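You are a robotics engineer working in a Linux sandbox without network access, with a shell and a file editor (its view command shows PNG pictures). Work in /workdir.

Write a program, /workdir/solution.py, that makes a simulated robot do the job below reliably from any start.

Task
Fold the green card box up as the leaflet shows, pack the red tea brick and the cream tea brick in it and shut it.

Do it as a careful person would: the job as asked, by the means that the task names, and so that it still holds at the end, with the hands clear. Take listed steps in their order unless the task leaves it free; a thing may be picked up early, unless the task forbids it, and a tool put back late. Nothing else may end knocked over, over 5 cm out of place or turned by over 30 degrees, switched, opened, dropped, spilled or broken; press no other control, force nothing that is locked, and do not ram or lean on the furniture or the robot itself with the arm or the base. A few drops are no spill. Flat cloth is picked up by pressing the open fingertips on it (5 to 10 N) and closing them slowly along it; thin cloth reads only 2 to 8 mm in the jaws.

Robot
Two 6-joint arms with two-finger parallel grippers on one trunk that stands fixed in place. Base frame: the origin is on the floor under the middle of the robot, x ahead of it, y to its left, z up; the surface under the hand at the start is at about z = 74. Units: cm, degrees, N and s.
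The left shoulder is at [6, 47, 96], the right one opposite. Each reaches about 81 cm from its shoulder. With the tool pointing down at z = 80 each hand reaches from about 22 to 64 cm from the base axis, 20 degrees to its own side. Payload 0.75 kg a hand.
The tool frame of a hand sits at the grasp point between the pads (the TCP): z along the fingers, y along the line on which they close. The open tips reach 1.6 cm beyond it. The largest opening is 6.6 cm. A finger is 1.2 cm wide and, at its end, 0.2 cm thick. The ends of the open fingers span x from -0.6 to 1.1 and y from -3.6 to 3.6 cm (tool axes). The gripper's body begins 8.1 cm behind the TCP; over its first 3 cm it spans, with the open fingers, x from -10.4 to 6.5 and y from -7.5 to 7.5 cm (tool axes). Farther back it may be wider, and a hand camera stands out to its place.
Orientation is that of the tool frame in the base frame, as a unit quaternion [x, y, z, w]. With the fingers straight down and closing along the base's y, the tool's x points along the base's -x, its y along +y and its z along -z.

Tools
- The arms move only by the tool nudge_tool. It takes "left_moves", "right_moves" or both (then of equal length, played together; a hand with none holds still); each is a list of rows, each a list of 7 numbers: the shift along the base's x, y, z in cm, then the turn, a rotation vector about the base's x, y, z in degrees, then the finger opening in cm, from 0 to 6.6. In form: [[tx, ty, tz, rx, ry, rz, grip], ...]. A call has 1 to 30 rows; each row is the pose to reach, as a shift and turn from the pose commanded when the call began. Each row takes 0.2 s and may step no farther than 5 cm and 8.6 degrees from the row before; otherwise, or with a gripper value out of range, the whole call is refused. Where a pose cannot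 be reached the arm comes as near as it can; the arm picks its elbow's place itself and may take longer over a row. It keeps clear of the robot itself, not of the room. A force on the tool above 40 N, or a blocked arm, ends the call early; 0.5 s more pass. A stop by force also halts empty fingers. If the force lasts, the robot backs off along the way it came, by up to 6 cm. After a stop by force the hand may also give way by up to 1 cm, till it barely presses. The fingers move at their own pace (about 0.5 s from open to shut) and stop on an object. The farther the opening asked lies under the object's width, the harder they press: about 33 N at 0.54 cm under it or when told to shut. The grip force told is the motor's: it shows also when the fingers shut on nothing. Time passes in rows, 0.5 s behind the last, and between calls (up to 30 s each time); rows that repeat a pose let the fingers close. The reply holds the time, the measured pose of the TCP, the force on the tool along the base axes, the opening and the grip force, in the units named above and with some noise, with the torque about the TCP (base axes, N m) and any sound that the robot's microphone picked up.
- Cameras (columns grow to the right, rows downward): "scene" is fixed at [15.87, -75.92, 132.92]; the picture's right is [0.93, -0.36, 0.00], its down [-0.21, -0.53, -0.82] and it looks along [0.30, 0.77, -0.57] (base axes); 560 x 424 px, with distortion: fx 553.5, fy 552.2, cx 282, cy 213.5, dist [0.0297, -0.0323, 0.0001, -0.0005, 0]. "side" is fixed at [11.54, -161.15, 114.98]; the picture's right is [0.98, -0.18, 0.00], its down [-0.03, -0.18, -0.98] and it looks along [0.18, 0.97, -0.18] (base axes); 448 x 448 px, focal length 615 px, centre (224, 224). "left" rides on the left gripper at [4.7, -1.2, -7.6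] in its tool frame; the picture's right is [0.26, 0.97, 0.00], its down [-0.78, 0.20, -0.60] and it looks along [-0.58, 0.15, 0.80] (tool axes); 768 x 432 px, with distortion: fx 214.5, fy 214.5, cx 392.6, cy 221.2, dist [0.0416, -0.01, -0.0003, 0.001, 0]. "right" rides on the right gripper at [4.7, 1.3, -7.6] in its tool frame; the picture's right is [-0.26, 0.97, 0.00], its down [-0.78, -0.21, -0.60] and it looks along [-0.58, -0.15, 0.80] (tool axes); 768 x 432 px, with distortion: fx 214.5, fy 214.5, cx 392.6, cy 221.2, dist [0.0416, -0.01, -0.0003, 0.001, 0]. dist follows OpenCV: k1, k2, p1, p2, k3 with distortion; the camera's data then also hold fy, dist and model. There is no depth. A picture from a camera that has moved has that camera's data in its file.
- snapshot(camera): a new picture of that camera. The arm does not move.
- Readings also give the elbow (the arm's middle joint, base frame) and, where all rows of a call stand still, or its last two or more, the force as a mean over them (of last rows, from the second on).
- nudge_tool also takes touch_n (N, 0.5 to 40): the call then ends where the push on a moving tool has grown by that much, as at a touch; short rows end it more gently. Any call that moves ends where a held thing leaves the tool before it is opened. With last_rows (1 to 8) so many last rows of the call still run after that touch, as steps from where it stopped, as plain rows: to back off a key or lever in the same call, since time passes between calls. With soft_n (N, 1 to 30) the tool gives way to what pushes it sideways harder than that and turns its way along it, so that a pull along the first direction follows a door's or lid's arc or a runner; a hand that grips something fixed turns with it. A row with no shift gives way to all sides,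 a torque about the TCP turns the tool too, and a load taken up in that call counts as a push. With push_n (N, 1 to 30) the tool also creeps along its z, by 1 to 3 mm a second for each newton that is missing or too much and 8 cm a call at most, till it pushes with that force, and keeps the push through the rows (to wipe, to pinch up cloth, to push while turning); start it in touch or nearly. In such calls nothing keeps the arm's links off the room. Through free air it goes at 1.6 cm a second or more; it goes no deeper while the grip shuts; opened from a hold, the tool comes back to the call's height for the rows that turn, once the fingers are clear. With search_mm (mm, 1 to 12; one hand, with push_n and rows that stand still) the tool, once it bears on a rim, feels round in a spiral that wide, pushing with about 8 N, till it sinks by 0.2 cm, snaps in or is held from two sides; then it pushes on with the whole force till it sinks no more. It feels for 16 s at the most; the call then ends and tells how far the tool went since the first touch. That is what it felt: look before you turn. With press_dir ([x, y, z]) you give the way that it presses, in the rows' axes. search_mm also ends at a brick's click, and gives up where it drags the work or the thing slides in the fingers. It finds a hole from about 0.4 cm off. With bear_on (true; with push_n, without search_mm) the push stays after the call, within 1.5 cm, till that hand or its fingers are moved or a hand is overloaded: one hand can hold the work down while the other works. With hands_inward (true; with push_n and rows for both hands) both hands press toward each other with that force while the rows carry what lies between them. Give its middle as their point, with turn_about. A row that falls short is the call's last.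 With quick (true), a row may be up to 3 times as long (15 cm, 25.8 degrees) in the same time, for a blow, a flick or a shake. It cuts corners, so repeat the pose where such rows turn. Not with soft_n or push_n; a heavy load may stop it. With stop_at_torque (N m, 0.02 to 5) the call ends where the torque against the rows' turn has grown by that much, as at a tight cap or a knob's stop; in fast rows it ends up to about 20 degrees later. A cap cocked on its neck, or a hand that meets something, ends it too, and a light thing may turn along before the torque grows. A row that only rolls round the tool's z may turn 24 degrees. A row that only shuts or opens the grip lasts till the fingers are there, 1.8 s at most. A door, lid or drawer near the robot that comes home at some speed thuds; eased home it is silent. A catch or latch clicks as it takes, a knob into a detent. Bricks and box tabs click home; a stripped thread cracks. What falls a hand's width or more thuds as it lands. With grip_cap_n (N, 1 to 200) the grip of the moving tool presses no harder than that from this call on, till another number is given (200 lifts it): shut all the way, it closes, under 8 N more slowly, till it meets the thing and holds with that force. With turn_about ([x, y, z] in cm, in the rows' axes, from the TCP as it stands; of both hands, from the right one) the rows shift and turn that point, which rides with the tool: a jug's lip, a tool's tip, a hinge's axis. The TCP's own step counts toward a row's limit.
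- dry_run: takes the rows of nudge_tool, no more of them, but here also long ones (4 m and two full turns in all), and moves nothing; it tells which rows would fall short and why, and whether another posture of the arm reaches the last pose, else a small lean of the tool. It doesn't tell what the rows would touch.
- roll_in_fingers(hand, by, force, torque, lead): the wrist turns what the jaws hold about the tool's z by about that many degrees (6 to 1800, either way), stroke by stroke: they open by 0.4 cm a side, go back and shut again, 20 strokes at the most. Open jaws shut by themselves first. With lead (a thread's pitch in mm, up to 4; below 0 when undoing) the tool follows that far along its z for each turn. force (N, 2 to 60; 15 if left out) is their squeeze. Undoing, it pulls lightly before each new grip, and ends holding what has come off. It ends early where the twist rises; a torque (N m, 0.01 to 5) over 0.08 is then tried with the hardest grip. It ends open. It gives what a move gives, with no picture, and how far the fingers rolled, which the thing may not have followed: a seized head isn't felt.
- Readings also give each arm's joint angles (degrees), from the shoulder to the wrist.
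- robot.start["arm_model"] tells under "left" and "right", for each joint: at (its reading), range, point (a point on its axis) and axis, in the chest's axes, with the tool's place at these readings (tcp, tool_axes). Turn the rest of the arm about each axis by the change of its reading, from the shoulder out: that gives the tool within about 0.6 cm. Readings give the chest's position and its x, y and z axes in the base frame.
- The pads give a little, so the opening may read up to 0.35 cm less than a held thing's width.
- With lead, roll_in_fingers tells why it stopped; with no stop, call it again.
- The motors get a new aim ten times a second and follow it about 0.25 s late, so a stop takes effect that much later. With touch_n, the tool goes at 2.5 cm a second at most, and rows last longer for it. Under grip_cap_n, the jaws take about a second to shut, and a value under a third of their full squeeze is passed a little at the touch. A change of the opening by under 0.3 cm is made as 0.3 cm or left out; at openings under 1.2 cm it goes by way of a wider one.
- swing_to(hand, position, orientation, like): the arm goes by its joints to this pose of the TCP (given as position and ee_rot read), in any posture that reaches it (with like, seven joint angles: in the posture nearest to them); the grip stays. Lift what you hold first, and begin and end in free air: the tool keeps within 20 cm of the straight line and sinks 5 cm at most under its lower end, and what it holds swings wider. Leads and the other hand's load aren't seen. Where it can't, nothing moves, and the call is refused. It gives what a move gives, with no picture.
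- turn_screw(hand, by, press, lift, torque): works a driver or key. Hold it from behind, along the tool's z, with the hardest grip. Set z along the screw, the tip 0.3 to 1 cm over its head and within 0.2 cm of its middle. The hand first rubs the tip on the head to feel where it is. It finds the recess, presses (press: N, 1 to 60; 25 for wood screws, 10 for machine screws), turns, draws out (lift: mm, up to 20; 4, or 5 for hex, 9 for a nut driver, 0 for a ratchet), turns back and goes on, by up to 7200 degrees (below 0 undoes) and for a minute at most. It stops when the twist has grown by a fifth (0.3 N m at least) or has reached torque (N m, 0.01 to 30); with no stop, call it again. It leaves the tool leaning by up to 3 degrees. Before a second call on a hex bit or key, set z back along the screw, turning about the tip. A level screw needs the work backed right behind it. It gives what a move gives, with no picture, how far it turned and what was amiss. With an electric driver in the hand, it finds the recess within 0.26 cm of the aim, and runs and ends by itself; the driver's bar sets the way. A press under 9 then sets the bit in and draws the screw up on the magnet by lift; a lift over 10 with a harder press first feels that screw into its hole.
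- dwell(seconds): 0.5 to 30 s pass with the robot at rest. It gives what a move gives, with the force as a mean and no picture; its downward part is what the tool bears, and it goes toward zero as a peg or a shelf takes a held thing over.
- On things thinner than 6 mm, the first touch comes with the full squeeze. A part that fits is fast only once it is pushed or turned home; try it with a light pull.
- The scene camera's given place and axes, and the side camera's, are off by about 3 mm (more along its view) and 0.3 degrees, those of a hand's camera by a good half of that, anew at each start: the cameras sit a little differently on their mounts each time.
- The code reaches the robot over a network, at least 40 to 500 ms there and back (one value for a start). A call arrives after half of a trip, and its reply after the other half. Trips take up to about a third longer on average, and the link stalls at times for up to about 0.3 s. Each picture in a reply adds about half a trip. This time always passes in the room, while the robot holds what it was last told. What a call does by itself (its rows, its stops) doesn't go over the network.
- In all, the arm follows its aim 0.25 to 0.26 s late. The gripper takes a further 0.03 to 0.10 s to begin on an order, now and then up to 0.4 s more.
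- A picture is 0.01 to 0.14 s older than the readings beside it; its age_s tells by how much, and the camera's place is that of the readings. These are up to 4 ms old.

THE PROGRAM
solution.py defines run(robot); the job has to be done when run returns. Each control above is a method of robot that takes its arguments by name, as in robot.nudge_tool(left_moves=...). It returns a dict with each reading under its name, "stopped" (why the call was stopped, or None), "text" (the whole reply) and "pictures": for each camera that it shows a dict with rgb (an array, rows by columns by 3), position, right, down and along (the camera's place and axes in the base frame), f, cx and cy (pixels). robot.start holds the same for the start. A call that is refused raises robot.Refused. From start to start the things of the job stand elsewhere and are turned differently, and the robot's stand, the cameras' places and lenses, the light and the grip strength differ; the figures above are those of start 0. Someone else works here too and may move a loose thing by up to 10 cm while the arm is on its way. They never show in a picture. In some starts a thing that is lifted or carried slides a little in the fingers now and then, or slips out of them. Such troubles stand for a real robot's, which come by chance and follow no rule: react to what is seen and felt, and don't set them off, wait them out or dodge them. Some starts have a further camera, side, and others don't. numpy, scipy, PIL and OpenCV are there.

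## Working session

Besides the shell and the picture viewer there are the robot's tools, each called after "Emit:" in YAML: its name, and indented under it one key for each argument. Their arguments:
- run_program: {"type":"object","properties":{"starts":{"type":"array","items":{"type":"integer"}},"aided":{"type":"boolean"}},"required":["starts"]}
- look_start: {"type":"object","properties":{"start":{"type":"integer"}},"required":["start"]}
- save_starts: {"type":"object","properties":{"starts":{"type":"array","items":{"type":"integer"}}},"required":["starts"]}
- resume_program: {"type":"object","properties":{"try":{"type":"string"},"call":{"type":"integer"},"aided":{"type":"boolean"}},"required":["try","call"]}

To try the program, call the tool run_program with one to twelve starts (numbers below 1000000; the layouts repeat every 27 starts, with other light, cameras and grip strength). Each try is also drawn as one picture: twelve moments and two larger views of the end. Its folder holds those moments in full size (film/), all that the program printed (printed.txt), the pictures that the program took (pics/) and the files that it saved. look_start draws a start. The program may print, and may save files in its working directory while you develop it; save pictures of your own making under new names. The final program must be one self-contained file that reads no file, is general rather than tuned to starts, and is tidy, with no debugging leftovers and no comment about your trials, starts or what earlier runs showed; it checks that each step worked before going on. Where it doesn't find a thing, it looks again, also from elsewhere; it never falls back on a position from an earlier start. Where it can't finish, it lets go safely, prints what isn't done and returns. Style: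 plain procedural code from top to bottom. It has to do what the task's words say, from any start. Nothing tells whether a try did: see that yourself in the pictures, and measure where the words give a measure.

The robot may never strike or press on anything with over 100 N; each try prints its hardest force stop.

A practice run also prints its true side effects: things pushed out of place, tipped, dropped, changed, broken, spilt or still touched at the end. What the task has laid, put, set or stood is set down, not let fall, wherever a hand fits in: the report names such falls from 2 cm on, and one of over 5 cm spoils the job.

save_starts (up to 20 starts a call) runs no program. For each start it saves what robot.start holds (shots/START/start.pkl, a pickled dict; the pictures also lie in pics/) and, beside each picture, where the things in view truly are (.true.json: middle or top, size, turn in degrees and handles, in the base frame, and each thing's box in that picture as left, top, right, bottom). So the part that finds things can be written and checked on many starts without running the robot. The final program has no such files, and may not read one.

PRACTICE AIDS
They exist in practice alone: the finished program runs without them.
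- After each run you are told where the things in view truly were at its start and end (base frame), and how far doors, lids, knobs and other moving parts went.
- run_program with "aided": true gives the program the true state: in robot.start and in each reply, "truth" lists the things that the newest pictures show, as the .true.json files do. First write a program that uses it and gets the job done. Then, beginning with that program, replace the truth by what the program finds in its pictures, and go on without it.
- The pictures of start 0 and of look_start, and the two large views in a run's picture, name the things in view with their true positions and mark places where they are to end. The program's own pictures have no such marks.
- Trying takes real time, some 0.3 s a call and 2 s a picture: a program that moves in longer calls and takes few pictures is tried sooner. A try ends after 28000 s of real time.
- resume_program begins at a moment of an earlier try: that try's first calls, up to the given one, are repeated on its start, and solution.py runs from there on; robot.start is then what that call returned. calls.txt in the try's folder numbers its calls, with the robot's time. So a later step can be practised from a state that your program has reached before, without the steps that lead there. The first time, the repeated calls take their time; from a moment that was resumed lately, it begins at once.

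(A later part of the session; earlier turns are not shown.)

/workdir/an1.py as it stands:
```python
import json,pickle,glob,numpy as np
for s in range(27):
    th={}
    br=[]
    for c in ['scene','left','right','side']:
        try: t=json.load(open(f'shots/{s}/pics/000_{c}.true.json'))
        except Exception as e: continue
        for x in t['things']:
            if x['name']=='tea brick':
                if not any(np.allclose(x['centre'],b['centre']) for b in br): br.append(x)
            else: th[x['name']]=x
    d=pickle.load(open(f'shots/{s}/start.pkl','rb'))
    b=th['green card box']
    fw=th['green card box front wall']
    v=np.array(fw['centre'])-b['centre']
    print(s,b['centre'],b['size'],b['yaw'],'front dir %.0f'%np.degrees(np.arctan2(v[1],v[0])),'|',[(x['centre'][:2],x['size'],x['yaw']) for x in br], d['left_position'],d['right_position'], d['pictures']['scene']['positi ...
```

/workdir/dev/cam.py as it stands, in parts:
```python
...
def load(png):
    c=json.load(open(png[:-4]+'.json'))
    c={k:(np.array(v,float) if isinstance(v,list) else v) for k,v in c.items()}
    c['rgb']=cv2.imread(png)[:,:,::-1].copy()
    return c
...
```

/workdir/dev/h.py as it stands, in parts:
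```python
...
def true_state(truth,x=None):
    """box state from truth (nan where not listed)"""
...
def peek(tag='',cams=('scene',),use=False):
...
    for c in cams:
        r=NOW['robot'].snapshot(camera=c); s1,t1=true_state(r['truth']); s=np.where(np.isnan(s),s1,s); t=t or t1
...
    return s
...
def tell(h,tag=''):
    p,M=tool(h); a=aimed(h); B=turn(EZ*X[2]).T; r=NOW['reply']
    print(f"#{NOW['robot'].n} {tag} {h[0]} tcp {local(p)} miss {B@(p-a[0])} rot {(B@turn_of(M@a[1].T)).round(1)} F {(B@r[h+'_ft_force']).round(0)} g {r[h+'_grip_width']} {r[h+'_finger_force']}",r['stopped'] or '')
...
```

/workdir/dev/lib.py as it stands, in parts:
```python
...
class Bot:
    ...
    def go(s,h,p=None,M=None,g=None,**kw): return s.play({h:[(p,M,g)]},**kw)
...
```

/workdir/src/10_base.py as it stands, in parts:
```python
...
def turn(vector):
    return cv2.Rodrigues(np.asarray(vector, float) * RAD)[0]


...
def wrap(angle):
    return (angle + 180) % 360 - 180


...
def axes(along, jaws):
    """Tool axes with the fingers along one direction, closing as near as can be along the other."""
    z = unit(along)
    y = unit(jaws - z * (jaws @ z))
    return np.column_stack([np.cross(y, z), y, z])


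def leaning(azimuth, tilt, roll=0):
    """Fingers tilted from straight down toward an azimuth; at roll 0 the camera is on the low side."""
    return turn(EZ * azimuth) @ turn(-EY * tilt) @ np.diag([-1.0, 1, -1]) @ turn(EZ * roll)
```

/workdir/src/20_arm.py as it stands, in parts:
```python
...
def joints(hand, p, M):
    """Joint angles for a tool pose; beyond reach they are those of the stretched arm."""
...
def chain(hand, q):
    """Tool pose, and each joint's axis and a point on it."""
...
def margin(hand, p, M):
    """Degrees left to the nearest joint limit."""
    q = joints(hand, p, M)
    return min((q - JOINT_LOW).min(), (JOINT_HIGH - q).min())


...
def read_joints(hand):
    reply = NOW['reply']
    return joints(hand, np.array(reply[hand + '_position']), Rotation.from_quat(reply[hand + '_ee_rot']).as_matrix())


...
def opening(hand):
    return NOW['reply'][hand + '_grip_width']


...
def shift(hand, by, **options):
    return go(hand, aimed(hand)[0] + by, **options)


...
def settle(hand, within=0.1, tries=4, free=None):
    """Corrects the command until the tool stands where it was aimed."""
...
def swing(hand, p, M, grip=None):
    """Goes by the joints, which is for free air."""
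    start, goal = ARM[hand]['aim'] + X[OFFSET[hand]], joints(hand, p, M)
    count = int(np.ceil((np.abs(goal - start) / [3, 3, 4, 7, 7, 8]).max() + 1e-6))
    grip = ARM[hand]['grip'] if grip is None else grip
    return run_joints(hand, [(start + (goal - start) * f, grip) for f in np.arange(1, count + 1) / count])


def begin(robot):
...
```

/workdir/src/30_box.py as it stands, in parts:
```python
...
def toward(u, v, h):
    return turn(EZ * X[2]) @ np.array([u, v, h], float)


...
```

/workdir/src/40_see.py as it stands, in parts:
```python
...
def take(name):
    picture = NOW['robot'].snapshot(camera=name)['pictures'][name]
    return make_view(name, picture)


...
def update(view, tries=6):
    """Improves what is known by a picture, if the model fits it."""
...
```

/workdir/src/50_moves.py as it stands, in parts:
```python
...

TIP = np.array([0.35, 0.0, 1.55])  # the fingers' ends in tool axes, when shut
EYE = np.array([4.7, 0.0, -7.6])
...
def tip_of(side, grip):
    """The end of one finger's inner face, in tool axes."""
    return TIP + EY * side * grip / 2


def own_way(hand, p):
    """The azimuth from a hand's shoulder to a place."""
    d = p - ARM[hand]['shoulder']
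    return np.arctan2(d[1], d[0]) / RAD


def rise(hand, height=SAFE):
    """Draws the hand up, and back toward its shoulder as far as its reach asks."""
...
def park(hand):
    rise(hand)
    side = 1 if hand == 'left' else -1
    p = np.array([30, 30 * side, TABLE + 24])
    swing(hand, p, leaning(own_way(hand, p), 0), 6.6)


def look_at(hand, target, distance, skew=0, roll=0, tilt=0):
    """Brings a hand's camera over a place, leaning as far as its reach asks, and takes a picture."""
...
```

```bash
cd /workdir && cat solution.py dev/h.py dev/show.py dev/rec.py dev/sub.py
```

```text
import sys; sys.path.insert(0,'/workdir/dev')
from h import *
def calibrate():
    s=true_state(NOW['robot'].start['truth'])[0]
    X[:17]=np.nan_to_num(s); COV[:17,:17]=np.diag(np.r_[.03,.03,.1,[.05]*14]**2)
    for h,o in (('right','left'),('left','right')):
        park(o)
        for u,d,skew,roll,tilt in ((0,20,0,0,0),(4,19,-25,80,20),(-4,19,25,-80,20)):
            v=look_at(h,at(u,0,0),d,skew,roll,tilt); ok=update(v); tell(h,f'view {ok} {NOW["fit"][0].sum()}/{NOW["fit"][1].sum()}')
def old():
    calibrate(); h='left'
    for sg in (-1,):
        out=toward(0,sg,0); O=at(0,sg*7.65,CARD/2); L=4.15
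        fl=max((1,-1),key=lambda f:margin(h,O,axes(-EZ,f*out)))
        def pose(th,a,extra=0,lift=0):
            I=O-a*out+EZ*(CARD/2+lift); E=O+(L+extra)*(out*np.cos(th*RAD)+EZ*np.sin(th*RAD))+0.12*(out*np.sin(th*RAD)-EZ*np.cos(th*RAD))+EZ*lift
            g=np.linalg.norm(E-I); y=fl*unit(E-I); z=np.cross(np.cross(EZ,out),unit(E-I)); z*=-np.sign(z[2]); M=axes(z,y)
            return (I+E)/2-M@TIP,M,g
        p,M,g=pose(0,1.75,0.7); ARM[h]['spot']=tip_of(-fl,5.5)
        swing(h,p+EZ*6,M,6.6); tell(h,'above')
        go(h,p+EZ*1); tell(h,'near')
        for k in range(3): learn(h); go(h); tell(h,'settle')
        update(take(h)); tell(h,'seen')
        p,M,g=pose(0,1.75,0.7)
        go(h,p+EZ*0.3,M); tell(h,'0.3'); go(h,p); tell(h,'0')
        for F in (4,8,12): go(h,push=-EZ*F); tell(h,f'F{F}')
        peek('pressed',('left',))
        go(h,*pose(0,1.5),rest=2); tell(h,'closed'); peek('closed',('left',))
        for th,a in ((5,1.35),(12,1.2),(20,1.1),(30,1.0),(40,0.9),(50,0.8),(60,0.7)):
            go(h,*pose(th,a),spin=3); tell(h,f'th{th}'); peek('',('left',))
        go(h,grip=6.6,rest=2); peek('open',('left',)); go(h,push=(0,0,0)); shift(h,-aimed(h)[1][:,2]*5); peek('away',('left','scene'))
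def trial(h,sg,cap,F,a0,lean,low=0.25,u=0,pics=False):
    out=toward(0,sg,0); O=at(u,sg*7.65,CARD/2); L=4.15; ax=np.cross(out,EZ)
    fl=max((1,-1),key=lambda f:margin(h,O,axes(-EZ,f*out)))
    def pose(th,a,extra=0,lift=0):
        I=O-a*out+EZ*(CARD/2+lift); E=O+(L+extra)*(out*np.cos(th*RAD)+EZ*np.sin(th*RAD))+low*(out*np.sin(th*RAD)-EZ*np.cos(th*RAD))+EZ*lift
        g=np.linalg.norm(E-I); y=fl*unit(E-I); z=np.cross(ax,unit(E-I)); z*=-np.sign(z[2]); M=axes(z,y)@turn(EY*lean)
        tip=np.array([0.35+0.55*np.sign(-M[2,0])*(lean!=0),0,1.68]); ARM[h]['spot']=tip-EY*fl*g/2
        return (I+E)/2-M@tip,M,g
    p,M,g=pose(0,a0,0.4,1.0); go(h,p,M,g,grip_cap_n=200); go(h,*pose(0,a0,0.4,0.4)); settle(h)
    go(h,*pose(0,a0,0.4)); go(h,push=-EZ*F*0.7)
    p,M,g=pose(0,a0); go(h,p,M,0,grip_cap_n=cap); go(h,push=-EZ*F*0.85); g0=opening(h); log=[(g0,NOW['reply']['left_finger_force'])]
    for th in (6,10,12,14,16,18,21,25):
        p,M,g=pose(th,g0-L+0.15); go(h,p,M,spin=3)
        if opening(h)<log[-1][0]-0.35: break
        log.append((opening(h),NOW['reply']['left_finger_force']))
        if pics: peek('',('left',))
    print('trial',cap,F,a0,lean,low,'slipped at',th,log)
    go(h,push=(0,0,0),grip=min(opening(h)+0.5,6.6),grip_cap_n=200); shift(h,EZ*1.5); s=peek('away',('left',),use=True)
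    return s[ANGLE['side-']]>3
def run(robot):
    replay(robot,old,12,23); h='left'
    trial(h,-1,10,13,1.5,0,pics=True)
    for a in ((10,13,0.6,0),(10,13,1.5,25),(10,13,1.5,-25),(18,18,1.5,0),(10,13,2.0,0,0.4)):
        if trial(h,-1,*a): break
"""dev harness: loads src/*.py into one namespace"""
import sys,glob,pickle,time; sys.path.insert(0,'/workdir/dev')
for _f in sorted(glob.glob('/workdir/src/*.py')): exec(compile(open(_f).read(),_f,'exec'))
from rec import Rec,read,unpack
import lib
np.set_printoptions(precision=2,suppress=True,linewidth=200)
TN={'front':'front wall','top':'wall top','inner':'inner wall','back':'back wall','lid':'lid','flap':'lid flap'}
for m,w in (('+','right'),('-','left')): TN.update({'side'+m:w+' side','front ear'+m:w+' front ear','back ear'+m:w+' back ear','wing'+m:w+' lid wing'})
SHORT={n:n.replace('front ear','fe').replace('back ear','be').replace('side','s').replace('wing','w') for n in NAMES}
def true_state(truth,x=None):
    """box state from truth (nan where not listed)"""
    th=lib.tstate(truth); s=np.full(17,np.nan)
    for n,t in TN.items():
        if t in th: s[ANGLE[n]]=th[t]['now']
    P=[(PANELS[n][1],th[TN[n]]['pivot']) for n in ('front','back','side+','side-') if TN[n] in th]
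    if '' in th: P.append(((0,0),th['']['centre']))
    if len(P)>=2:
        a=np.array([complex(*p[0]) for p in P]); b=np.array([complex(*p[1][:2]) for p in P])
        r=((b-b.mean())*(a-a.mean()).conj()).sum(); r/=abs(r); c=b.mean()-r*a.mean(); s[:3]=c.real,c.imag,np.degrees(np.angle(r))
    return s,(th['']['tilt'],th['']['centre'][2]) if '' in th else None
def fmt(s): return f"({s[0]:.2f},{s[1]:.2f},{s[2]:.1f}) "+' '.join(f"{SHORT[n]}={s[ANGLE[n]]:.0f}" for n in NAMES[1:] if abs(s[ANGLE[n]])>=1.5)
def peek(tag='',cams=('scene',),use=False):
    s=np.full(17,np.nan); t=None
    for c in cams:
        r=NOW['robot'].snapshot(camera=c); s1,t1=true_state(r['truth']); s=np.where(np.isnan(s),s1,s); t=t or t1
    print(f"#{NOW['robot'].n} {tag} TRUE",fmt(s),'' if t is None or (t[0]==0 and t[1]<74.25) else f'tilt {t}')
    if use: X[:17]=np.where(np.isnan(s),X[:17],s)
    return s
def local(p): return turn(EZ*X[2]).T@(p-at(0,0,0))
def tell(h,tag=''):
    p,M=tool(h); a=aimed(h); B=turn(EZ*X[2]).T; r=NOW['reply']
    print(f"#{NOW['robot'].n} {tag} {h[0]} tcp {local(p)} miss {B@(p-a[0])} rot {(B@turn_of(M@a[1].T)).round(1)} F {(B@r[h+'_ft_force']).round(0)} g {r[h+'_grip_width']} {r[h+'_finger_force']}",r['stopped'] or '')
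def draw(view,state,sc=1):
    im=cv2.resize(np.ascontiguousarray(view['rgb'][:,:,::-1]),None,fx=sc,fy=sc,interpolation=cv2.INTER_CUBIC); m=cv2.resize(view['hidden'],None,fx=sc,fy=sc)
    im[(m>0)&(cv2.erode(m,np.ones((3,3),'u1'))==0)]=(255,128,0)
    for p in (edges_in_view(view,state)[1]+0.5)*sc-0.5: cv2.circle(im,(int(p[0]*16),int(p[1]*16)),16,(0,0,255),-1,cv2.LINE_AA,4)
    return im
import copy
from rec import Branch
_send=send
def send(*a,**k):
    r=_send(*a,**k); NOW['armcopy']=copy.deepcopy(ARM); return r
def replay(robot,fn,run,call):
    """runs fn on the recorded replies of an earlier try up to a call, then returns"""
    begin(Rec(robot,(run,call),branch=True))
    try: fn()
    except Branch:
        for h in HANDS: ARM[h].update(NOW['armcopy'][h])
    NOW['robot'].branch=False
import sys; sys.path.insert(0,'/workdir/dev')
from rec import *
# show.py RUN cams idx... [-s scale] [-c cols] [-r x0,y0,x1,y1] [-f firstcall]
a=sys.argv[1:]
def opt(k,d):
    if k in a:
        i=a.index(k); v=a[i+1]; del a[i:i+2]; return v
    return d
sc=float(opt('-s',1)); cols=int(opt('-c',2)); crop=opt('-r',None); out=opt('-o','/workdir/v.png'); first=int(opt('-f',0)); last=int(opt('-l',99999))
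L=[(n,x) for n,x in enumerate(read(a[0])) if x[0]=='snapshot' and x[1]['camera'] in a[1].split(',') and first<=n<=last]
if a[2:]: L=[(n,x) for n,x in L if str(n) in a[2:]]
ims=[]
for n,x in L:
    cam=x[1]['camera']; im=unpack(x[2])['pictures'][cam]['rgb'][:,:,::-1]
    if cam in('left','right'): im=im[::-1,::-1]
    if crop: x0,y0,x1,y1=map(int,crop.split(',')); im=im[y0:y1,x0:x1]
    im=cv2.resize(im,None,fx=sc,fy=sc,interpolation=cv2.INTER_CUBIC if sc>1 else cv2.INTER_AREA)
    cv2.putText(im,f'#{n}',(4,16),0,0.55,(0,255,255),2); ims.append(im)
H=max(i.shape[0] for i in ims); Wd=max(i.shape[1] for i in ims)
ims=[cv2.copyMakeBorder(i,0,H-i.shape[0],0,Wd-i.shape[1],0) for i in ims]
while len(ims)%cols: ims.append(ims[0]*0)
cv2.imwrite(out,np.vstack([np.hstack(ims[i:i+cols]) for i in range(0,len(ims),cols)]))
print([n for n,x in L])
import pickle,glob,os,json,sys,io,cv2,numpy as np,time
def pack(r):
    r=dict(r)
    if r.get('pictures'): r['pictures']={k:dict(v,rgb=cv2.imencode('.png',v['rgb'],[cv2.IMWRITE_PNG_COMPRESSION,1])[1]) for k,v in r['pictures'].items()}
    return r
def unpack(r):
    r=dict(r)
    if r.get('pictures'): r['pictures']={k:dict(v,rgb=cv2.imdecode(v['rgb'],1)) for k,v in r['pictures'].items()}
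    return r
def folder(n):
    n=str(n).split('_'); return sorted(glob.glob(f'/workdir/runs/{int(n[0]):03d}_start'+(n[1] if n[1:] else '*')))[0]
def read(n):
    out=[]
    with open(folder(n)+'/calls.pkl','rb') as f:
        while True:
            try: out.append(pickle.load(f))
            except EOFError: return out
class Branch(BaseException): pass
class Rec:
    """records every reply; with resume=(try,call) first plays back the recorded ones"""
    def __init__(s,robot,resume=None,branch=False):
        s.branch=branch
        s.rb=robot; s.Refused=robot.Refused if robot else RuntimeError; s.n=0; s.old=[]; s.out=sys.stdout
        s.f=open('calls.pkl','wb') if robot else None
        if resume:
            old=read(resume[0]); s.start=unpack(old[0][2]); s.old=old[1:resume[1]+1]
            if robot: sys.stdout=io.StringIO()
        else: s.start=robot.start
        s.keep(('start',{},pack(s.start)))
    def keep(s,x):
        if s.f: pickle.dump(x,s.f); s.f.flush()
    def __getattr__(s,name):
        def call(**kw):
            if s.n<len(s.old):
                x=s.old[s.n]; s.n+=1
                if x[0]!=name or x[1].get('camera')!=kw.get('camera'):
                    sys.stdout=s.out; raise SystemError(f'replay differs at {s.n}: {x[0]} {name}')
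                s.keep(x)
                if s.n==len(s.old): sys.stdout=s.out
                return unpack(x[2])
            if s.branch: s.branch=False; raise Branch
            if s.rb is None: raise SystemExit
            r=getattr(s.rb,name)(**kw); s.n+=1; s.keep((name,kw,pack(r))); return r
        return call
def sub(f,*pairs):
    s=open(f).read()
    for a,b in pairs:
        assert a in s,(f,a); s=s.replace(a,b)
    open(f,'w').write(s)
```

View /workdir/start0/pics/000_scene.png

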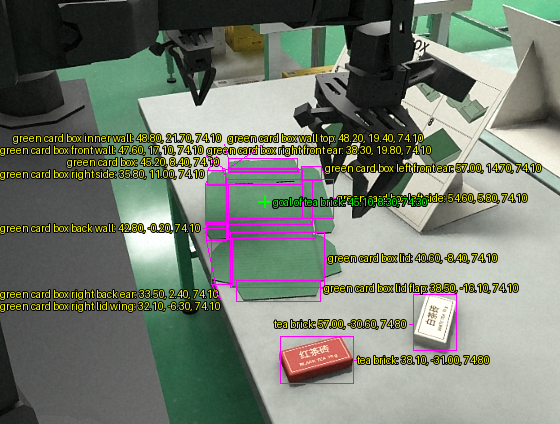

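```bash
cd /workdir && cat runs/018_start20/printed.txt | tail -30; ls runs/018_start20 runs/018_start20/film shots/0; python - <<'E'
import json
d=json.load(open('/workdir/shots/0/pics/'+sorted(__import__('os').listdir('/workdir/shots/0/pics'))[0])) if 0 else None
E
ls shots/0/pics; cat shots/0/pics/*scene.true.json | head -c 5000
```

```text
#23 seen l tcp [ 0.37 -9.14  2.78] miss [0.01 0.12 0.1 ] rot [-0.1  0.1  0.2] F [-4. -2.  1.] g 6.59 0.0 
#33  TRUE (40.78,8.58,-76.5) s-=5 
#35  TRUE (40.78,8.56,-76.7) s-=9 
#37  TRUE (40.78,8.56,-76.7) s-=11 
#39  TRUE (40.78,8.56,-76.7) s-=12 
trial 10 13 1.5 0 0.25 slipped at 16 [(5.5, 9.9), (5.46, 8.5), (5.42, 8.5), (5.42, 7.8), (5.38, 9.7)]
#43 away TRUE (40.36,8.44,-76.9)  
trial 10 13 0.6 0 0.25 slipped at 25 [(4.52, 8.0), (4.49, 7.6), (4.49, 9.7), (4.49, 9.2), (4.45, 9.0), (4.45, 8.1), (4.45, 7.7), (4.41, 8.2), (4.41, 9.4)]
#64 away TRUE (40.74,8.20,-77.1) s-=4 
runs/018_start20:
calls.pkl
calls.txt
film
film.png
pics
printed.txt
solution.py

runs/018_start20/film:
00_58s.png
01_64s.png
02_69s.png
03_69s.png
04_76s.png
05_81s.png
06_87s.png
07_93s.png
08_99s.png
09_99s.png
10_105s.png
11_108s.png

shots/0:
pics
start.pkl
000_left.json
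000_left.png
000_left.true.json
000_right.json
000_right.png
000_right.true.json
000_scene.json
000_scene.png
000_scene.true.json
000_side.json
000_side.png
000_side.true.json
{"time_s": 0.0, "things": [{"name": "green card box", "centre": [45.2, 8.4, 74.1], "size": [15.3, 13.8, 0.3], "yaw": 165.0, "tilt": 0, "foot_top_z": [74.0, 74.3], "box": [226, 179, 312, 224]}, {"name": "tea brick", "centre": [38.1, -31.0, 74.8], "size": [9.0, 4.4, 1.7], "yaw": -2.0, "tilt": 0, "foot_top_z": [74.0, 75.7], "box": [280, 336, 353, 383]}, {"name": "green card box inside", "top": [45.1, 8.3, 74.3], "size": [12.6, 10.1], "yaw": 165.0}, {"name": "tea brick", "centre": [57.0, -30.6, 74.8], "size": [9.0, 4.4, 1.7], "yaw": 46.0, "tilt": 0, "foot_top_z": [74.0, 75.7], "box": [413, 294, 456, 350]}, {"name": "green card box right side", "centre": [35.8, 11.0, 74.1], "moves": "turns", "axis": [0.26, 0.96, 0.0], "pivot": [37.8, 10.5, 74.1], "now": 0.0, "shut_open": [90.0, 0.0], "box": [205, 184, 228, 224]}, {"name": "green card box right front ear", "centre": [38.3, 19.8, 74.1], "handles": [[39.2, 21.6, 74.1]], "moves": "turns", "axis": [0.96, -0.26, 0.0], "pivot": [37.5, 17.3, 74.1], "now": -0.0, "shut_open": [90.0, 0.0], "box": [207, 170, 225, 185]}, {"name": "green card box right back ear", "centre": [33.5, 2.4, 74.1], "handles": [[33.4, 0.6, 74.1]], "moves": "turns", "axis": [-0.96, 0.26, 0.0], "pivot": [34.0, 4.7, 74.1], "now": 0.0, "shut_open": [90.0, 0.0], "box": [206, 222, 226, 240]}, {"name": "green card box front wall", "centre": [47.6, 17.1, 74.1], "moves": "turns", "axis": [0.96, -0.26, 0.0], "pivot": [47.0, 15.1, 74.1], "now": -0.0, "shut_open": [90.0, 0.0], "box": [225, 169, 302, 184]}, {"name": "green card box back wall", "centre": [42.8, -0.2, 74.1], "moves": "turns", "axis": [-0.96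, 0.26, 0.0], "pivot": [43.4, 1.8, 74.1], "now": -0.0, "shut_open": [90.0, 0.0], "box": [228, 218, 315, 238]}, {"name": "green card box wall top", "centre": [48.2, 19.4, 74.1], "moves": "turns", "axis": [0.96, -0.26, 0.0], "pivot": [48.1, 19.0, 74.1], "now": -0.0, "shut_open": [90.0, 0.0], "box": [228, 168, 298, 172]}, {"name": "green card box inner wall", "centre": [48.8, 21.7, 74.1], "handles": [[49.1, 22.8, 74.1]], "moves": "turns", "axis": [0.96, -0.26, 0.0], "pivot": [48.3, 19.7, 74.1], "now": 0.0, "shut_open": [90.0, 0.0], "box": [228, 158, 297, 171]}, {"name": "green card box right lid wing", "centre": [32.1, -6.3, 74.1], "handles": [[30.9, -6.9, 74.1]], "moves": "turns", "axis": [0.26, 0.96, 0.0], "pivot": [33.6, -6.5, 74.1], "now": 0.0, "shut_open": [90.0, 0.0], "box": [211, 239, 232, 284]}, {"name": "green card box lid", "centre": [40.6, -8.4, 74.1], "moves": "turns", "axis": [-0.96, 0.26, 0.0], "pivot": [42.3, -2.2, 74.1], "now": 0.0, "shut_open": [90.0, 0.0], "box": [230, 232, 324, 287]}, {"name": "green card box left side", "centre": [54.6, 5.8, 74.1], "moves": "turns", "axis": [-0.26, -0.96, 0.0], "pivot": [52.6, 6.4, 74.1], "now": 0.0, "shut_open": [90.0, 0.0], "box": [302, 179, 333, 218]}, {"name": "green card box lid flap", "centre": [38.5, -16.1, 74.1], "handles": [[38.2, -16.9, 74.1]], "moves": "turns", "axis": [-0.96, 0.26, 0.0], "pivot": [38.9, -14.5, 74.1], "now": 0.0, "shut_open": [90.0, 0.0], "box": [236, 280, 320, 301]}, {"name": "green card box left front ear", "centre": [57.0, 14.7, 74.1], "handles": [[56.7, 16.8, 74.1]], "moves": "turns", "axis": [0.96, -0.26, 0.0], "pivot": [56.4, 12.2, 74.1], "now": -0.0, "shut_open": [90.0, 0.0], "box": [301, 166, 321, 180]}]}
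```

```bash
cd /workdir && head -c 600 runs/018_start20/calls.txt; echo; sed -n '22,27p' runs/018_start20/calls.txt | cut -c1-150; tail -2 runs/018_start20/calls.txt | cut -c1-150; df -h . | tail -1; du -sh runs; rm -f m0.png m1.png m2.png v2.png an1.py
cat > dev/rec.py <<'E'
import pickle,glob,os,json,sys,io,cv2,numpy as np,time
def pack(r):
    r=dict(r)
    if r.get('pictures'): r['pictures']={k:dict(v,rgb=cv2.imencode('.png',v['rgb'],[cv2.IMWRITE_PNG_COMPRESSION,1])[1]) for k,v in r['pictures'].items()}
    return r
def unpack(r):
    r=dict(r)
    if r.get('pictures'): r['pictures']={k:dict(v,rgb=cv2.imdecode(v['rgb'],1)) for k,v in r['pictures'].items()}
    return r
def folder(n):
    n=str(n).split('_'); return sorted(glob.glob(f'/workdir/runs/{int(n[0]):03d}_start'+(n[1] if n[1:] else '*')))[0]
def read(n,name='calls.pkl'):
    out=[]
    with open(folder(n)+'/'+name,'rb') as f:
        while True:
            try: out.append(pickle.load(f))
            except EOFError: return out
class Rec:
    """records every reply; numbering goes on from n"""
    def __init__(s,robot,n=0):
        s.rb=robot; s.Refused=robot.Refused; s.n=n; s.f=open('calls.pkl','wb'); s.start=robot.start
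        for k in range(n): s.keep(('old',{},{}))
        s.keep(('start',{},pack(s.start)))
    def keep(s,x): pickle.dump(x,s.f); s.f.flush()
    def __getattr__(s,name):
        def call(**kw):
            r=getattr(s.rb,name)(**kw); s.n+=1; s.keep((name,kw,pack(r))); return r
        return call
E
python - <<'E'
s=open('/workdir/dev/h.py').read()
s=s[:s.index('import copy')]+'''import copy
def snap_state(): return copy.deepcopy((X,COV,ARM,{k:(pack(v) if k=='reply' else v) for k,v in NOW.items() if k not in ('robot','view','views')}))
def set_state(st):
    X[:],COV[:]=st[:2]
    for h in HANDS: ARM[h].clear(); ARM[h].update(copy.deepcopy(st[2][h]))
    NOW.update(copy.deepcopy(st[3]))
def mark(name):
    n=NOW['robot'].n; print(f'== mark {name} call {n}')
    with open('marks.pkl','ab') as f: pickle.dump((name,n,snap_state()),f)
def restore(robot,run,name):
    _,n,st=[m for m in read(run,'marks.pkl') if m[0]==name][-1]
    set_state(st); NOW['robot']=Rec(robot,n)
'''
s=s.replace('from rec import Rec,read,unpack','from rec import Rec,read,unpack,pack')
open('/workdir/dev/h.py','w').write(s)
E
sed -i 's/^TIP = np.array(\[0.35, 0.0, 1.55\])/TIP = np.array([0.35, 0.0, 1.68])/' src/50_moves.py
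cat > solution.py <<'E'
import sys; sys.path.insert(0,'/workdir/dev')
from h import *
def calibrate():
    s=true_state(NOW['robot'].start['truth'])[0]
    X[:17]=np.nan_to_num(s); COV[:17,:17]=np.diag(np.r_[.03,.03,.1,[.05]*14]**2)
    for h,o in (('right','left'),('left','right')):
        park(o)
        for u,d,skew,roll,tilt in ((0,20,0,0,0),(4,19,-25,80,20),(-4,19,25,-80,20)):
            v=look_at(h,at(u,0,0),d,skew,roll,tilt); ok=update(v)
def drag(h,u,v,F,by,yaw):
    c=at(u,v,CARD); M=leaning(own_way(h,c),0); ARM[h]['spot']=TIP
    go(h,c+EZ*2-M@TIP,M,6.6); go(h,c+EZ*0.2-M@TIP); go(h,c-M@TIP,push=-EZ*F); tell(h,'pressed')
    go(h,c+by-M@TIP,turn(EZ*yaw)@M,spin=3); tell(h,f'drag F{F} {by} {yaw}')
    go(h,push=(0,0,0)); shift(h,EZ*2); peek('',('left',),use=True)
def run(robot):
    begin(Rec(robot)); calibrate(); mark('cal'); peek('',('left',),use=True)
    h='left'
    drag(h,-2,0,4,np.array([0,3,0]),0)
    drag(h,-2,0,4,np.zeros(3),25)
    drag(h,-9,0,4,np.zeros(3),25)
    drag(h,-9,0,8,np.zeros(3),-25)
    drag(h,-2,0,2,np.zeros(3),-25)
E
```

```text
1 4.2 s nudge_tool
2 8.6 s nudge_tool
3 8.9 s snapshot
4 13.1 s nudge_tool
5 13.3 s snapshot
6 20.4 s nudge_tool
7 21.6 s nudge_tool
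8 21.8 s snapshot
9 23.8 s nudge_tool
10 29.4 s nudge_tool
11 33.2 s nudge_tool
12 33.5 s snapshot
13 38.0 s nudge_tool
14 38.2 s snapshot
15 45.2 s nudge_tool
16 46.8 s nudge_tool
17 47.1 s snapshot
18 52.2 s nudge_tool
19 54.0 s nudge_tool
20 55.2 s nudge_tool
21 56.4 s nudge_tool
22 57.6 s nudge_tool
23 57.9 s snapshot
24 60.1 s nudge_tool
25 61.3 s nudge_tool
26 62.5 s nudge_tool
27 63.7 s nudge_tool
28 64.8 s nudge_tool
29 66.0 s nudge_tool
30 67.8 s nudge_t
22 57.6 s nudge_tool
23 57.9 s snapshot
24 60.1 s nudge_tool
25 61.3 s nudge_tool
26 62.5 s nudge_tool
27 63.7 s nudge_tool
63 107.3 s nudge_tool
64 107.6 s snapshot
/dev/vda        252G  1.9G   80G   3% /
327M	runs
```

Emit:
run_program:
  starts: [20]
  aided: true

```text
start 20: the program ran to its end; ended at 102 s after 53 calls; force stops 0; side effects: none; picture: runs/019_start20/film.png
truly, at the start (base frame, cm): green card box middle [40.9, 8.6, 74.1], turned 14.0 degrees; tea brick middle [40.4, -22.4, 74.8], turned -54.0 degrees; green card box inside top [40.9, 8.8, 74.3], turned 14.0 degrees; tea brick middle [54.5, -25.3, 74.8], turned -113.0 degrees; green card box inner wall middle [44.2, -4.7, 74.1], turned to 0.0 degrees (shut 90.0, open 0.0); green card box left side middle [31.5, 6.4, 74.1], turned to 0.0 degrees (shut 90.0, open 0.0); green card box left front ear middle [33.7, -2.5, 74.1], turned to -0.0 degrees (shut 90.0, open 0.0); green card box wall top middle [43.6, -2.4, 74.1], turned to -0.0 degrees (shut 90.0, open 0.0); green card box left back ear middle [29.4, 15.0, 74.1], turned to 0.0 degrees (shut 90.0, open 0.0); green card box front wall middle [43.1, -0.1, 74.1], turned to -0.0 degrees (shut 90.0, open 0.0); green card box back wall middle [38.8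, 17.4, 74.1], turned to -0.0 degrees (shut 90.0, open 0.0); green card box left lid wing middle [28.3, 23.8, 74.1], turned to 0.0 degrees (shut 90.0, open 0.0); green card box right front ear middle [52.5, 2.1, 74.1], turned to -0.0 degrees (shut 90.0, open 0.0); green card box lid middle [36.8, 25.6, 74.1], turned to 0.0 degrees (shut 90.0, open 0.0); green card box right side middle [50.4, 10.9, 74.1], turned to 0.0 degrees (shut 90.0, open 0.0); green card box right back ear middle [48.3, 19.6, 74.1], turned to 0.0 degrees (shut 90.0, open 0.0)
truly, at the end (base frame, cm): green card box middle [43.0, 8.6, 74.2], turned 13.0 degrees; tea brick middle [40.4, -22.4, 74.8], turned -54.0 degrees; green card box inside top [43.0, 8.7, 74.3], turned 13.0 degrees; tea brick middle [54.5, -25.3, 74.8], turned -113.0 degrees; green card box back wall middle [41.0, 17.3, 74.2], turned to -0.0 degrees (shut 90.0, open 0.0); green card box left side middle [33.6, 6.3, 74.2], turned to 0.0 degrees (shut 90.0, open 0.0); green card box right side middle [52.5, 10.8, 74.2], turned to 0.0 degrees (shut 90.0, open 0.0); green card box front wall middle [45.1, -0.2, 74.2], turned to 0.0 degrees (shut 90.0, open 0.0); green card box left back ear middle [31.6, 15.0, 74.2], turned to 0.0 degrees (shut 90.0, open 0.0); green card box right back ear middle [50.4, 19.5, 74.2], turned to 0.0 degrees (shut 90.0, open 0.0); green card box wall top middle [45.7, -2.5, 74.2], turned to -0.0 degrees (shut 90.0, open 0.0); green card box left front ear middle [35.7, -2.5, 74.2], turned to 0.0 degrees (shut 90.0, open 0.0); green card box right front ear middle [54.6, 1.9, 74.2], turned to 0.0 degrees (shut 90.0, open 0.0); green card box lid middle [39.1, 25.5, 74.2], turned to -0.0 degrees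 (shut 90.0, open 0.0); green card box inner wall middle [46.2, -4.8, 74.2], turned to -0.0 degrees (shut 90.0, open 0.0); green card box left lid wing middle [30.5, 23.8, 74.2], turned to 0.0 degrees (shut 90.0, open 0.0)
truly, parts that move: green card box inner wall turns from 90 (shut) to 0 (open) degrees: 0 at the start, 0 to 0 on the way, -0 at the end; green card box left side turns from 90 (shut) to 0 (open) degrees: 0 at the start, 0 to 0 on the way, 0 at the end; green card box left front ear turns from 90 (shut) to 0 (open) degrees: -0 at the start, -0 to -0 on the way, 0 at the end; green card box wall top turns from 90 (shut) to 0 (open) degrees: -0 at the start, -0 to -0 on the way, -0 at the end; green card box left back ear turns from 90 (shut) to 0 (open) degrees: 0 at the start, 0 to 0 on the way, 0 at the end; green card box front wall turns from 90 (shut) to 0 (open) degrees: -0 at the start, -0 to -0 on the way, 0 at the end; green card box back wall turns from 90 (shut) to 0 (open) degrees: -0 at the start, -0.1 to 0.1 on the way, -0 at the end; green card box left lid wing turns from 90 (shut) to 0 (open) degrees: 0 at the start, 0 to 0 on the way, 0 at the end
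== mark cal call 17
#18  TRUE (40.94,8.62,-76.3)  
#21 pressed l tcp [-1.74  0.16  2.04] miss [-0.04 -0.02  0.09] rot [-0.   0.2 -0.3] F [-3. -2. 12.] g 6.59 0.1 
#22 drag F4 [0 3 0] 0 l tcp [-4.17  0.56  2.06] miss [ 0.44 -0.32  0.11] rot [ 0.5 -0.6 -0.6] F [6. 1. 3.] g 6.59 0.0 
#25  TRUE (40.84,10.62,-76.1)  
#28 pressed l tcp [-1.7   0.19  2.05] miss [-0.    0.01  0.1 ] rot [-0.1  0.1  0.1] F [-1. -1. 12.] g 6.59 0.0 
#29 drag F4 [0. 0. 0.] 25 l tcp [-1.67 -0.13  2.04] miss [ 0.03 -0.31  0.09] rot [-0.1  0.5 -0.9] F [-4. -2. 15.] g 6.55 0.2 
#32  TRUE (41.34,10.16,-74.4)  
#35 pressed l tcp [-8.73  0.12  2.03] miss [-0.02 -0.08  0.08] rot [-0.1  0.  -0.3] F [-1. -1. 14.] g 6.59 0.0 
#36 drag F4 [0. 0. 0.] 25 l tcp [-8.79 -0.18  2.05] miss [-0.08 -0.37  0.1 ] rot [-0.4  0.5 -0.9] F [-3. -3. 14.] g 6.55 0.1 
#39  TRUE (42.60,9.68,-72.2)  
#42 pressed l tcp [-8.7   0.15  2.02] miss [-0.   -0.04  0.07] rot [ 0.1 -0.1 -0.3] F [-0. -1. 19.] g 6.55 0.0 
#43 drag F8 [0. 0. 0.] -25 l tcp [-9.15  0.1   2.02] miss [-0.44 -0.09  0.07] rot [-0.1  0.8  0.7] F [-5. -4. 20.] g 6.55 0.1 
#46  TRUE (42.70,9.02,-75.1)  
#49 pressed l tcp [-1.74  0.16  2.05] miss [-0.04 -0.01  0.1 ] rot [0.  0.1 0.3] F [ 1.  1. 11.] g 6.59 0.1 
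#50 drag F2 [0. 0. 0.] -25 l tcp [-1.74  0.22  2.04] miss [-0.04  0.04  0.09] rot [0.1 0.1 0.2] F [-1. -2.  8.] g 6.59 0.0 
#53  TRUE (43.04,8.56,-76.9)
```

```bash
cd /workdir && sed -i 's/^TIP = np.array(\[0.35, 0.0, 1.68\])/TIP = np.array([0.35, 0.0, 1.74])/' src/50_moves.py && cat > solution.py <<'E'
import sys; sys.path.insert(0,'/workdir/dev')
from h import *
def side(h,sg,a,steps,cap=10,F=10):
    out=toward(0,sg,0); O=at(0,sg*7.65,CARD); L=4.15; I=O-a*out
    fl=max((1,-1),key=lambda f:margin(h,O,axes(-EZ,f*out)))
    def pose(phi,g,lift=0):
        y=out*np.cos(phi*RAD)+EZ*np.sin(phi*RAD); M=axes(out*np.sin(phi*RAD)-EZ*np.cos(phi*RAD),fl*y)
        ARM[h]['spot']=tip_of(-fl,g)
        return I+y*g/2+EZ*lift-M@TIP,M
    g=a+L+0.5; low=-np.arcsin(CARD/g)/RAD
    swing(h,*pose(low,g,5),g); go(h,*pose(low,g,0.6)); settle(h); update(take(h)); peek('over',('left',),use=True)
    go(h,*pose(low,g,0.4)); settle(h)
    go(h,*pose(low,g)); go(h,push=-EZ*F); tell(h,'pressed')
    expect=a+L-0.1
    for lift in steps:
        go(h,*pose(low,expect),0,grip_cap_n=cap); g=opening(h); tell(h,'closed')
        if g<1: break
        for phi in lift:
            go(h,*pose(low+phi,g),spin=3); print('  phi',phi,'g',opening(h),end=' '); peek('',('left',))
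        g=opening(h)
        go(h,*pose(low+phi,g+0.7),g+0.7,grip_cap_n=200); go(h,*pose(low+phi*0.5,g+0.9),g+0.9); go(h,*pose(low,g+0.7),g+0.7); s=peek('let go',('left',)); tell(h)
        expect=a+L*np.cos(s[ANGLE['side'+'-+'[sg>0]]]*RAD)-0.1
    go(h,push=(0,0,0),grip=3,grip_cap_n=200); shift(h,EZ*5); peek('away',('left','scene'),use=True)
def run(robot):
    restore(robot,19,'cal'); h='left'
    side(h,-1,0.3,[(15,24,30),(20,40),(20,40),(40,)])
    rise(h)
    side(h,1,0.1,[(15,24,30,36),(20,40),(20,40),(40,)])
E
```

```text
(no output)
```

Emit:
resume_program:
  try: "runs/019_start20"
  call: 17
  aided: true

```text
start 20: the program ran to its end; ended at 124 s after 61 calls; force stops 0; side effects: none; picture: runs/020_start20/film.png
truly, at the start (base frame, cm): green card box middle [40.9, 8.6, 74.1], turned 14.0 degrees; tea brick middle [40.4, -22.4, 74.8], turned -54.0 degrees; green card box inside top [40.9, 8.8, 74.3], turned 14.0 degrees; tea brick middle [54.5, -25.3, 74.8], turned -113.0 degrees; green card box inner wall middle [44.2, -4.7, 74.1], turned to 0.0 degrees (shut 90.0, open 0.0); green card box left side middle [31.5, 6.4, 74.1], turned to 0.0 degrees (shut 90.0, open 0.0); green card box left front ear middle [33.7, -2.5, 74.1], turned to -0.0 degrees (shut 90.0, open 0.0); green card box wall top middle [43.6, -2.4, 74.1], turned to -0.0 degrees (shut 90.0, open 0.0); green card box left back ear middle [29.4, 15.0, 74.1], turned to 0.0 degrees (shut 90.0, open 0.0); green card box front wall middle [43.1, -0.1, 74.1], turned to -0.0 degrees (shut 90.0, open 0.0); green card box back wall middle [38.8, 17.4, 74.1], turned to -0.0 degrees (shut 90.0, open 0.0); green card box left lid wing middle [28.3, 23.8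, 74.1], turned to 0.0 degrees (shut 90.0, open 0.0); green card box right front ear middle [52.5, 2.1, 74.1], turned to -0.0 degrees (shut 90.0, open 0.0); green card box lid middle [36.8, 25.6, 74.1], turned to 0.0 degrees (shut 90.0, open 0.0); green card box right side middle [50.4, 10.9, 74.1], turned to 0.0 degrees (shut 90.0, open 0.0); green card box right back ear middle [48.3, 19.6, 74.1], turned to 0.0 degrees (shut 90.0, open 0.0)
truly, at the end (base frame, cm): green card box middle [40.9, 8.3, 74.2], turned 13.0 degrees; tea brick middle [40.4, -22.4, 74.8], turned -54.0 degrees; green card box inside top [40.8, 8.5, 74.3], turned 13.0 degrees; tea brick middle [54.5, -25.3, 74.8], turned -113.0 degrees; green card box right side middle [50.3, 10.5, 74.2], turned to -0.0 degrees (shut 90.0, open 0.0); green card box right back ear middle [48.3, 19.1, 74.2], turned to 0.1 degrees (shut 90.0, open 0.0); green card box right front ear middle [52.3, 1.6, 74.2], turned to 0.1 degrees (shut 90.0, open 0.0); green card box back wall middle [38.8, 17.0, 74.2], turned to -0.0 degrees (shut 90.0, open 0.0); green card box front wall middle [42.9, -0.5, 74.2], turned to 0.0 degrees (shut 90.0, open 0.0); green card box wall top middle [43.4, -2.8, 74.2], turned to -0.0 degrees (shut 90.0, open 0.0); green card box inner wall middle [43.9, -5.1, 74.2], turned to -0.0 degrees (shut 90.0, open 0.0); green card box right lid wing middle [45.4, 27.5, 74.2], turned to 0.0 degrees (shut 90.0, open 0.0); green card box left side middle [31.4, 6.1, 74.2], turned to 0.0 degrees (shut 90.0, open 0.0); green card box lid middle [36.9, 25.3, 74.1], turned to 0.0 degrees (shut 90.0, open 0.0); green card box left back ear middle [29.4, 14.8, 74.2], turned to 0.4 degrees (shut 90.0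, open 0.0); green card box left front ear middle [33.4, -2.8, 74.2], turned to 0.0 degrees (shut 90.0, open 0.0)
truly, parts that move: green card box inner wall turns from 90 (shut) to 0 (open) degrees: 0 at the start, 0 to 0 on the way, -0 at the end; green card box left side turns from 90 (shut) to 0 (open) degrees: 0 at the start, 0 to 0.8 on the way, 0 at the end; green card box left front ear turns from 90 (shut) to 0 (open) degrees: -0 at the start, -0 to 0.1 on the way, 0 at the end; green card box wall top turns from 90 (shut) to 0 (open) degrees: -0 at the start, -0 to -0 on the way, -0 at the end; green card box left back ear turns from 90 (shut) to 0 (open) degrees: 0 at the start, 0 to 0.4 on the way, 0.4 at the end; green card box front wall turns from 90 (shut) to 0 (open) degrees: -0 at the start, -0 to 0.1 on the way, 0 at the end; green card box back wall turns from 90 (shut) to 0 (open) degrees: -0 at the start, -0 to -0 on the way, -0 at the end; green card box left lid wing turns from 90 (shut) to 0 (open) degrees: 0 at the start, 0 to 0 on the way, 0 at the end
#21 over TRUE (40.94,8.62,-76.3)  
#28 pressed l tcp [  0.15 -10.04   1.87] miss [-0.18 -0.14 -0.  ] rot [-1.   0.4  0.6] F [-3. -0. 20.] g 4.99 0.1 
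#29 closed l tcp [ 0.18 -9.61  1.91] miss [-0.14 -0.02  0.02] rot [-1.2  0.3  1. ] F [-6. -3. 18.] g 4.13 8.5 
  phi 15 g 1.33 #31  TRUE (40.54,8.54,-76.9)  
  phi 24 g 0.0 #33  TRUE (40.20,8.50,-77.3)  
  phi 30 g 0.0 #35  TRUE (40.20,8.64,-77.5)  
#39 let go TRUE (41.62,8.76,-77.5)  
#39  l tcp [ 0.13 -7.87  2.01] miss [-0.2  -0.09  0.02] rot [-0.7 -0.2  0.6] F [3. 1. 7.] g 0.66 0.0 
#40 closed l tcp [ 0.05 -8.53  2.  ] miss [-0.28  1.07  0.11] rot [-0.8 -0.4  2.2] F [3. 6. 7.] g 0.04 0.1 
#44 away TRUE (40.02,8.36,-76.7)  
#53 over TRUE (40.02,8.36,-76.7)  
#60 pressed l tcp [ 0.32 10.35  1.93] miss [-0.03  0.33  0.06] rot [ 1.   0.2 -0.1] F [ 4.  1. 13.] g 4.76 1.0 
#61 closed l tcp [ 0.22 10.    1.98] miss [-0.13  0.28  0.09] rot [ 1.   0.7 -0.3] F [-0.  1.  4.] g 3.59 3.4 
  phi 15 g 0.0 #63  TRUE (39.92,8.42,-76.5)  
  phi 24 g 0.0 #65  TRUE (39.92,8.42,-76.5)  
  phi 30 g 0.0 #67  TRUE (39.72,8.42,-76.5)  
  phi 36 g 0.0 #69  TRUE (39.54,8.40,-76.3)  
#73 let go TRUE (39.10,8.40,-76.9)  
#73  l tcp [0.05 8.57 2.07] miss [-0.3   0.57  0.08] rot [0.5 0.5 0.2] F [-5. -4.  9.] g 0.82 0.1 
#74 closed l tcp [0.43 9.31 2.05] miss [ 0.08 -0.41  0.16] rot [ 0.5  0.5 -1. ] F [-7. -8. 11.] g 0.0 0.0 
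#78 away TRUE (40.86,8.30,-77.1)
```

```bash
cd /workdir && cat > dev/stiff.py <<'E'
import sys; sys.path.insert(0,'/workdir/dev')
from h import *
rows=[]
def collect(run,start=None):
    L=read(run)
    if start is None:
        class R: start=L[0][2]
        begin(R)
    else: set_state([m for m in read(start[0],'marks.pkl') if m[0]==start[1]][0][2])
    for n,(name,kw,r) in enumerate(L):
        if name!='nudge_tool': continue
        NOW['reply']=r
        if r['stopped']: break
        for h in HANDS:
            if h+'_moves' in kw:
                row=np.array(kw[h+'_moves'][-1]); p,M=ARM[h]['command']; ARM[h]['command']=p+row[:3],turn(row[3:6])@M
                q=read_joints(h); qc=joints(h,*ARM[h]['command']); p,M,ax,pt=chain(h,q)
                tau=np.cross(ax,p-pt)@np.array(r[h+'_ft_force'])/100+ax@np.array(r[h+'_wrist_torque'])
                rows.append(np.r_[wrap(qc+sag(h,q)-q),tau])
collect(19); collect(20,(19,'cal')); collect(12); collect(18)
A=np.array(rows); print(len(A))
for j in range(6):
    d,t=A[:,j],A[:,6+j]; k=np.polyfit(d*RAD,t,1); print(j,k,'range',d.min().round(2),d.max().round(2),'res',np.std(t-np.polyval(k,d*RAD)).round(3),'corr',np.corrcoef(d,t)[0,1].round(3))
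E
python dev/stiff.py; python - <<'E'
import sys; sys.path.insert(0,'/workdir/dev')
from rec import *
L=read(20); print(L[29][2]['text'])
E
```

```text
168
0 [-58.66   0.05] range -1.66 1.65 res 0.346 corr -0.781
1 [-144.51   -0.9 ] range -1.22 3.26 res 1.944 corr -0.816
2 [-122.74   -0.4 ] range -1.52 1.38 res 0.977 corr -0.8
3 [-49.9   -0.06] range -1.92 2.72 res 0.283 corr -0.821
4 [-55.     0.32] range -2.34 0.76 res 1.016 corr -0.348
5 [-11.56  -0.01] range -0.92 1.23 res 0.082 corr -0.727
time_s: 64.8
left_position: [31.74, 6.81, 75.76]
left_ee_rot: [0.601, 0.799, 0.012, -0.004]
left_ft_force: [-4.2, 5.1, 17.8]
left_wrist_torque: [0.26, -0.18, 0.07]
left_grip_width: 4.13
left_finger_force: 8.5
left_joint angles: [57.8, 42.0, 0.0, 86.3, -1.3, 52.7, -15.4]
left_elbow: [19.01, 26.29, 114.32]
right_position: [29.99, -30.92, 98.16]
right_ee_rot: [-0.315, 0.949, -0.023, -0.007]
right_ft_force: [0.5, 0.9, -0.2]
right_wrist_torque: [-0.01, -0.02, 0.07]
right_grip_width: 6.59
right_finger_force: 0.0
right_joint angles: [35.4, -10.0, 0.0, 116.4, -2.3, 75.2, -0.8]
right_elbow: [6.5, -46.61, 126.59]
left joints allow a turn about the tool's z of: [160.0, -190.0]
chest position: [-0.04, -0.02, 96.0]
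chest axes: [[1.0, 0.0, 0.0003], [0.0, 1.0, 0.0], [-0.0003, 0.0, 1.0]]
```

```bash
cd /workdir && cat >> dev/stiff.py <<'E'
im=np.full((600,900,3),255,'u1')
for j in range(6):
    d,t=A[:,j],-A[:,6+j]; x0,y0=(j%3)*300+150,(j//3)*300+150; sx=140/np.abs(d).max(); sy=140/np.abs(t).max()
    cv2.line(im,(x0-140,y0),(x0+140,y0),(180,180,180)); cv2.line(im,(x0,y0-140),(x0,y0+140),(180,180,180))
    for a,b in zip(d,t): cv2.circle(im,(int(x0+a*sx),int(y0-b*sy)),2,(200,0,0),-1)
    k=STIFFNESS[j]; cv2.line(im,(x0,y0),(int(x0+0.5*np.abs(d).max()*sx),int(y0-0.5*np.abs(d).max()*k*sy)),(0,0,255))
    cv2.putText(im,f'{j} dx {np.abs(d).max():.2f} dy {np.abs(t).max():.2f}',(x0-140,y0-130),0,0.45,(0,0,0))
cv2.imwrite('/workdir/v.png',im)
E
python dev/stiff.py >/dev/null
```

```text
(no output)
```

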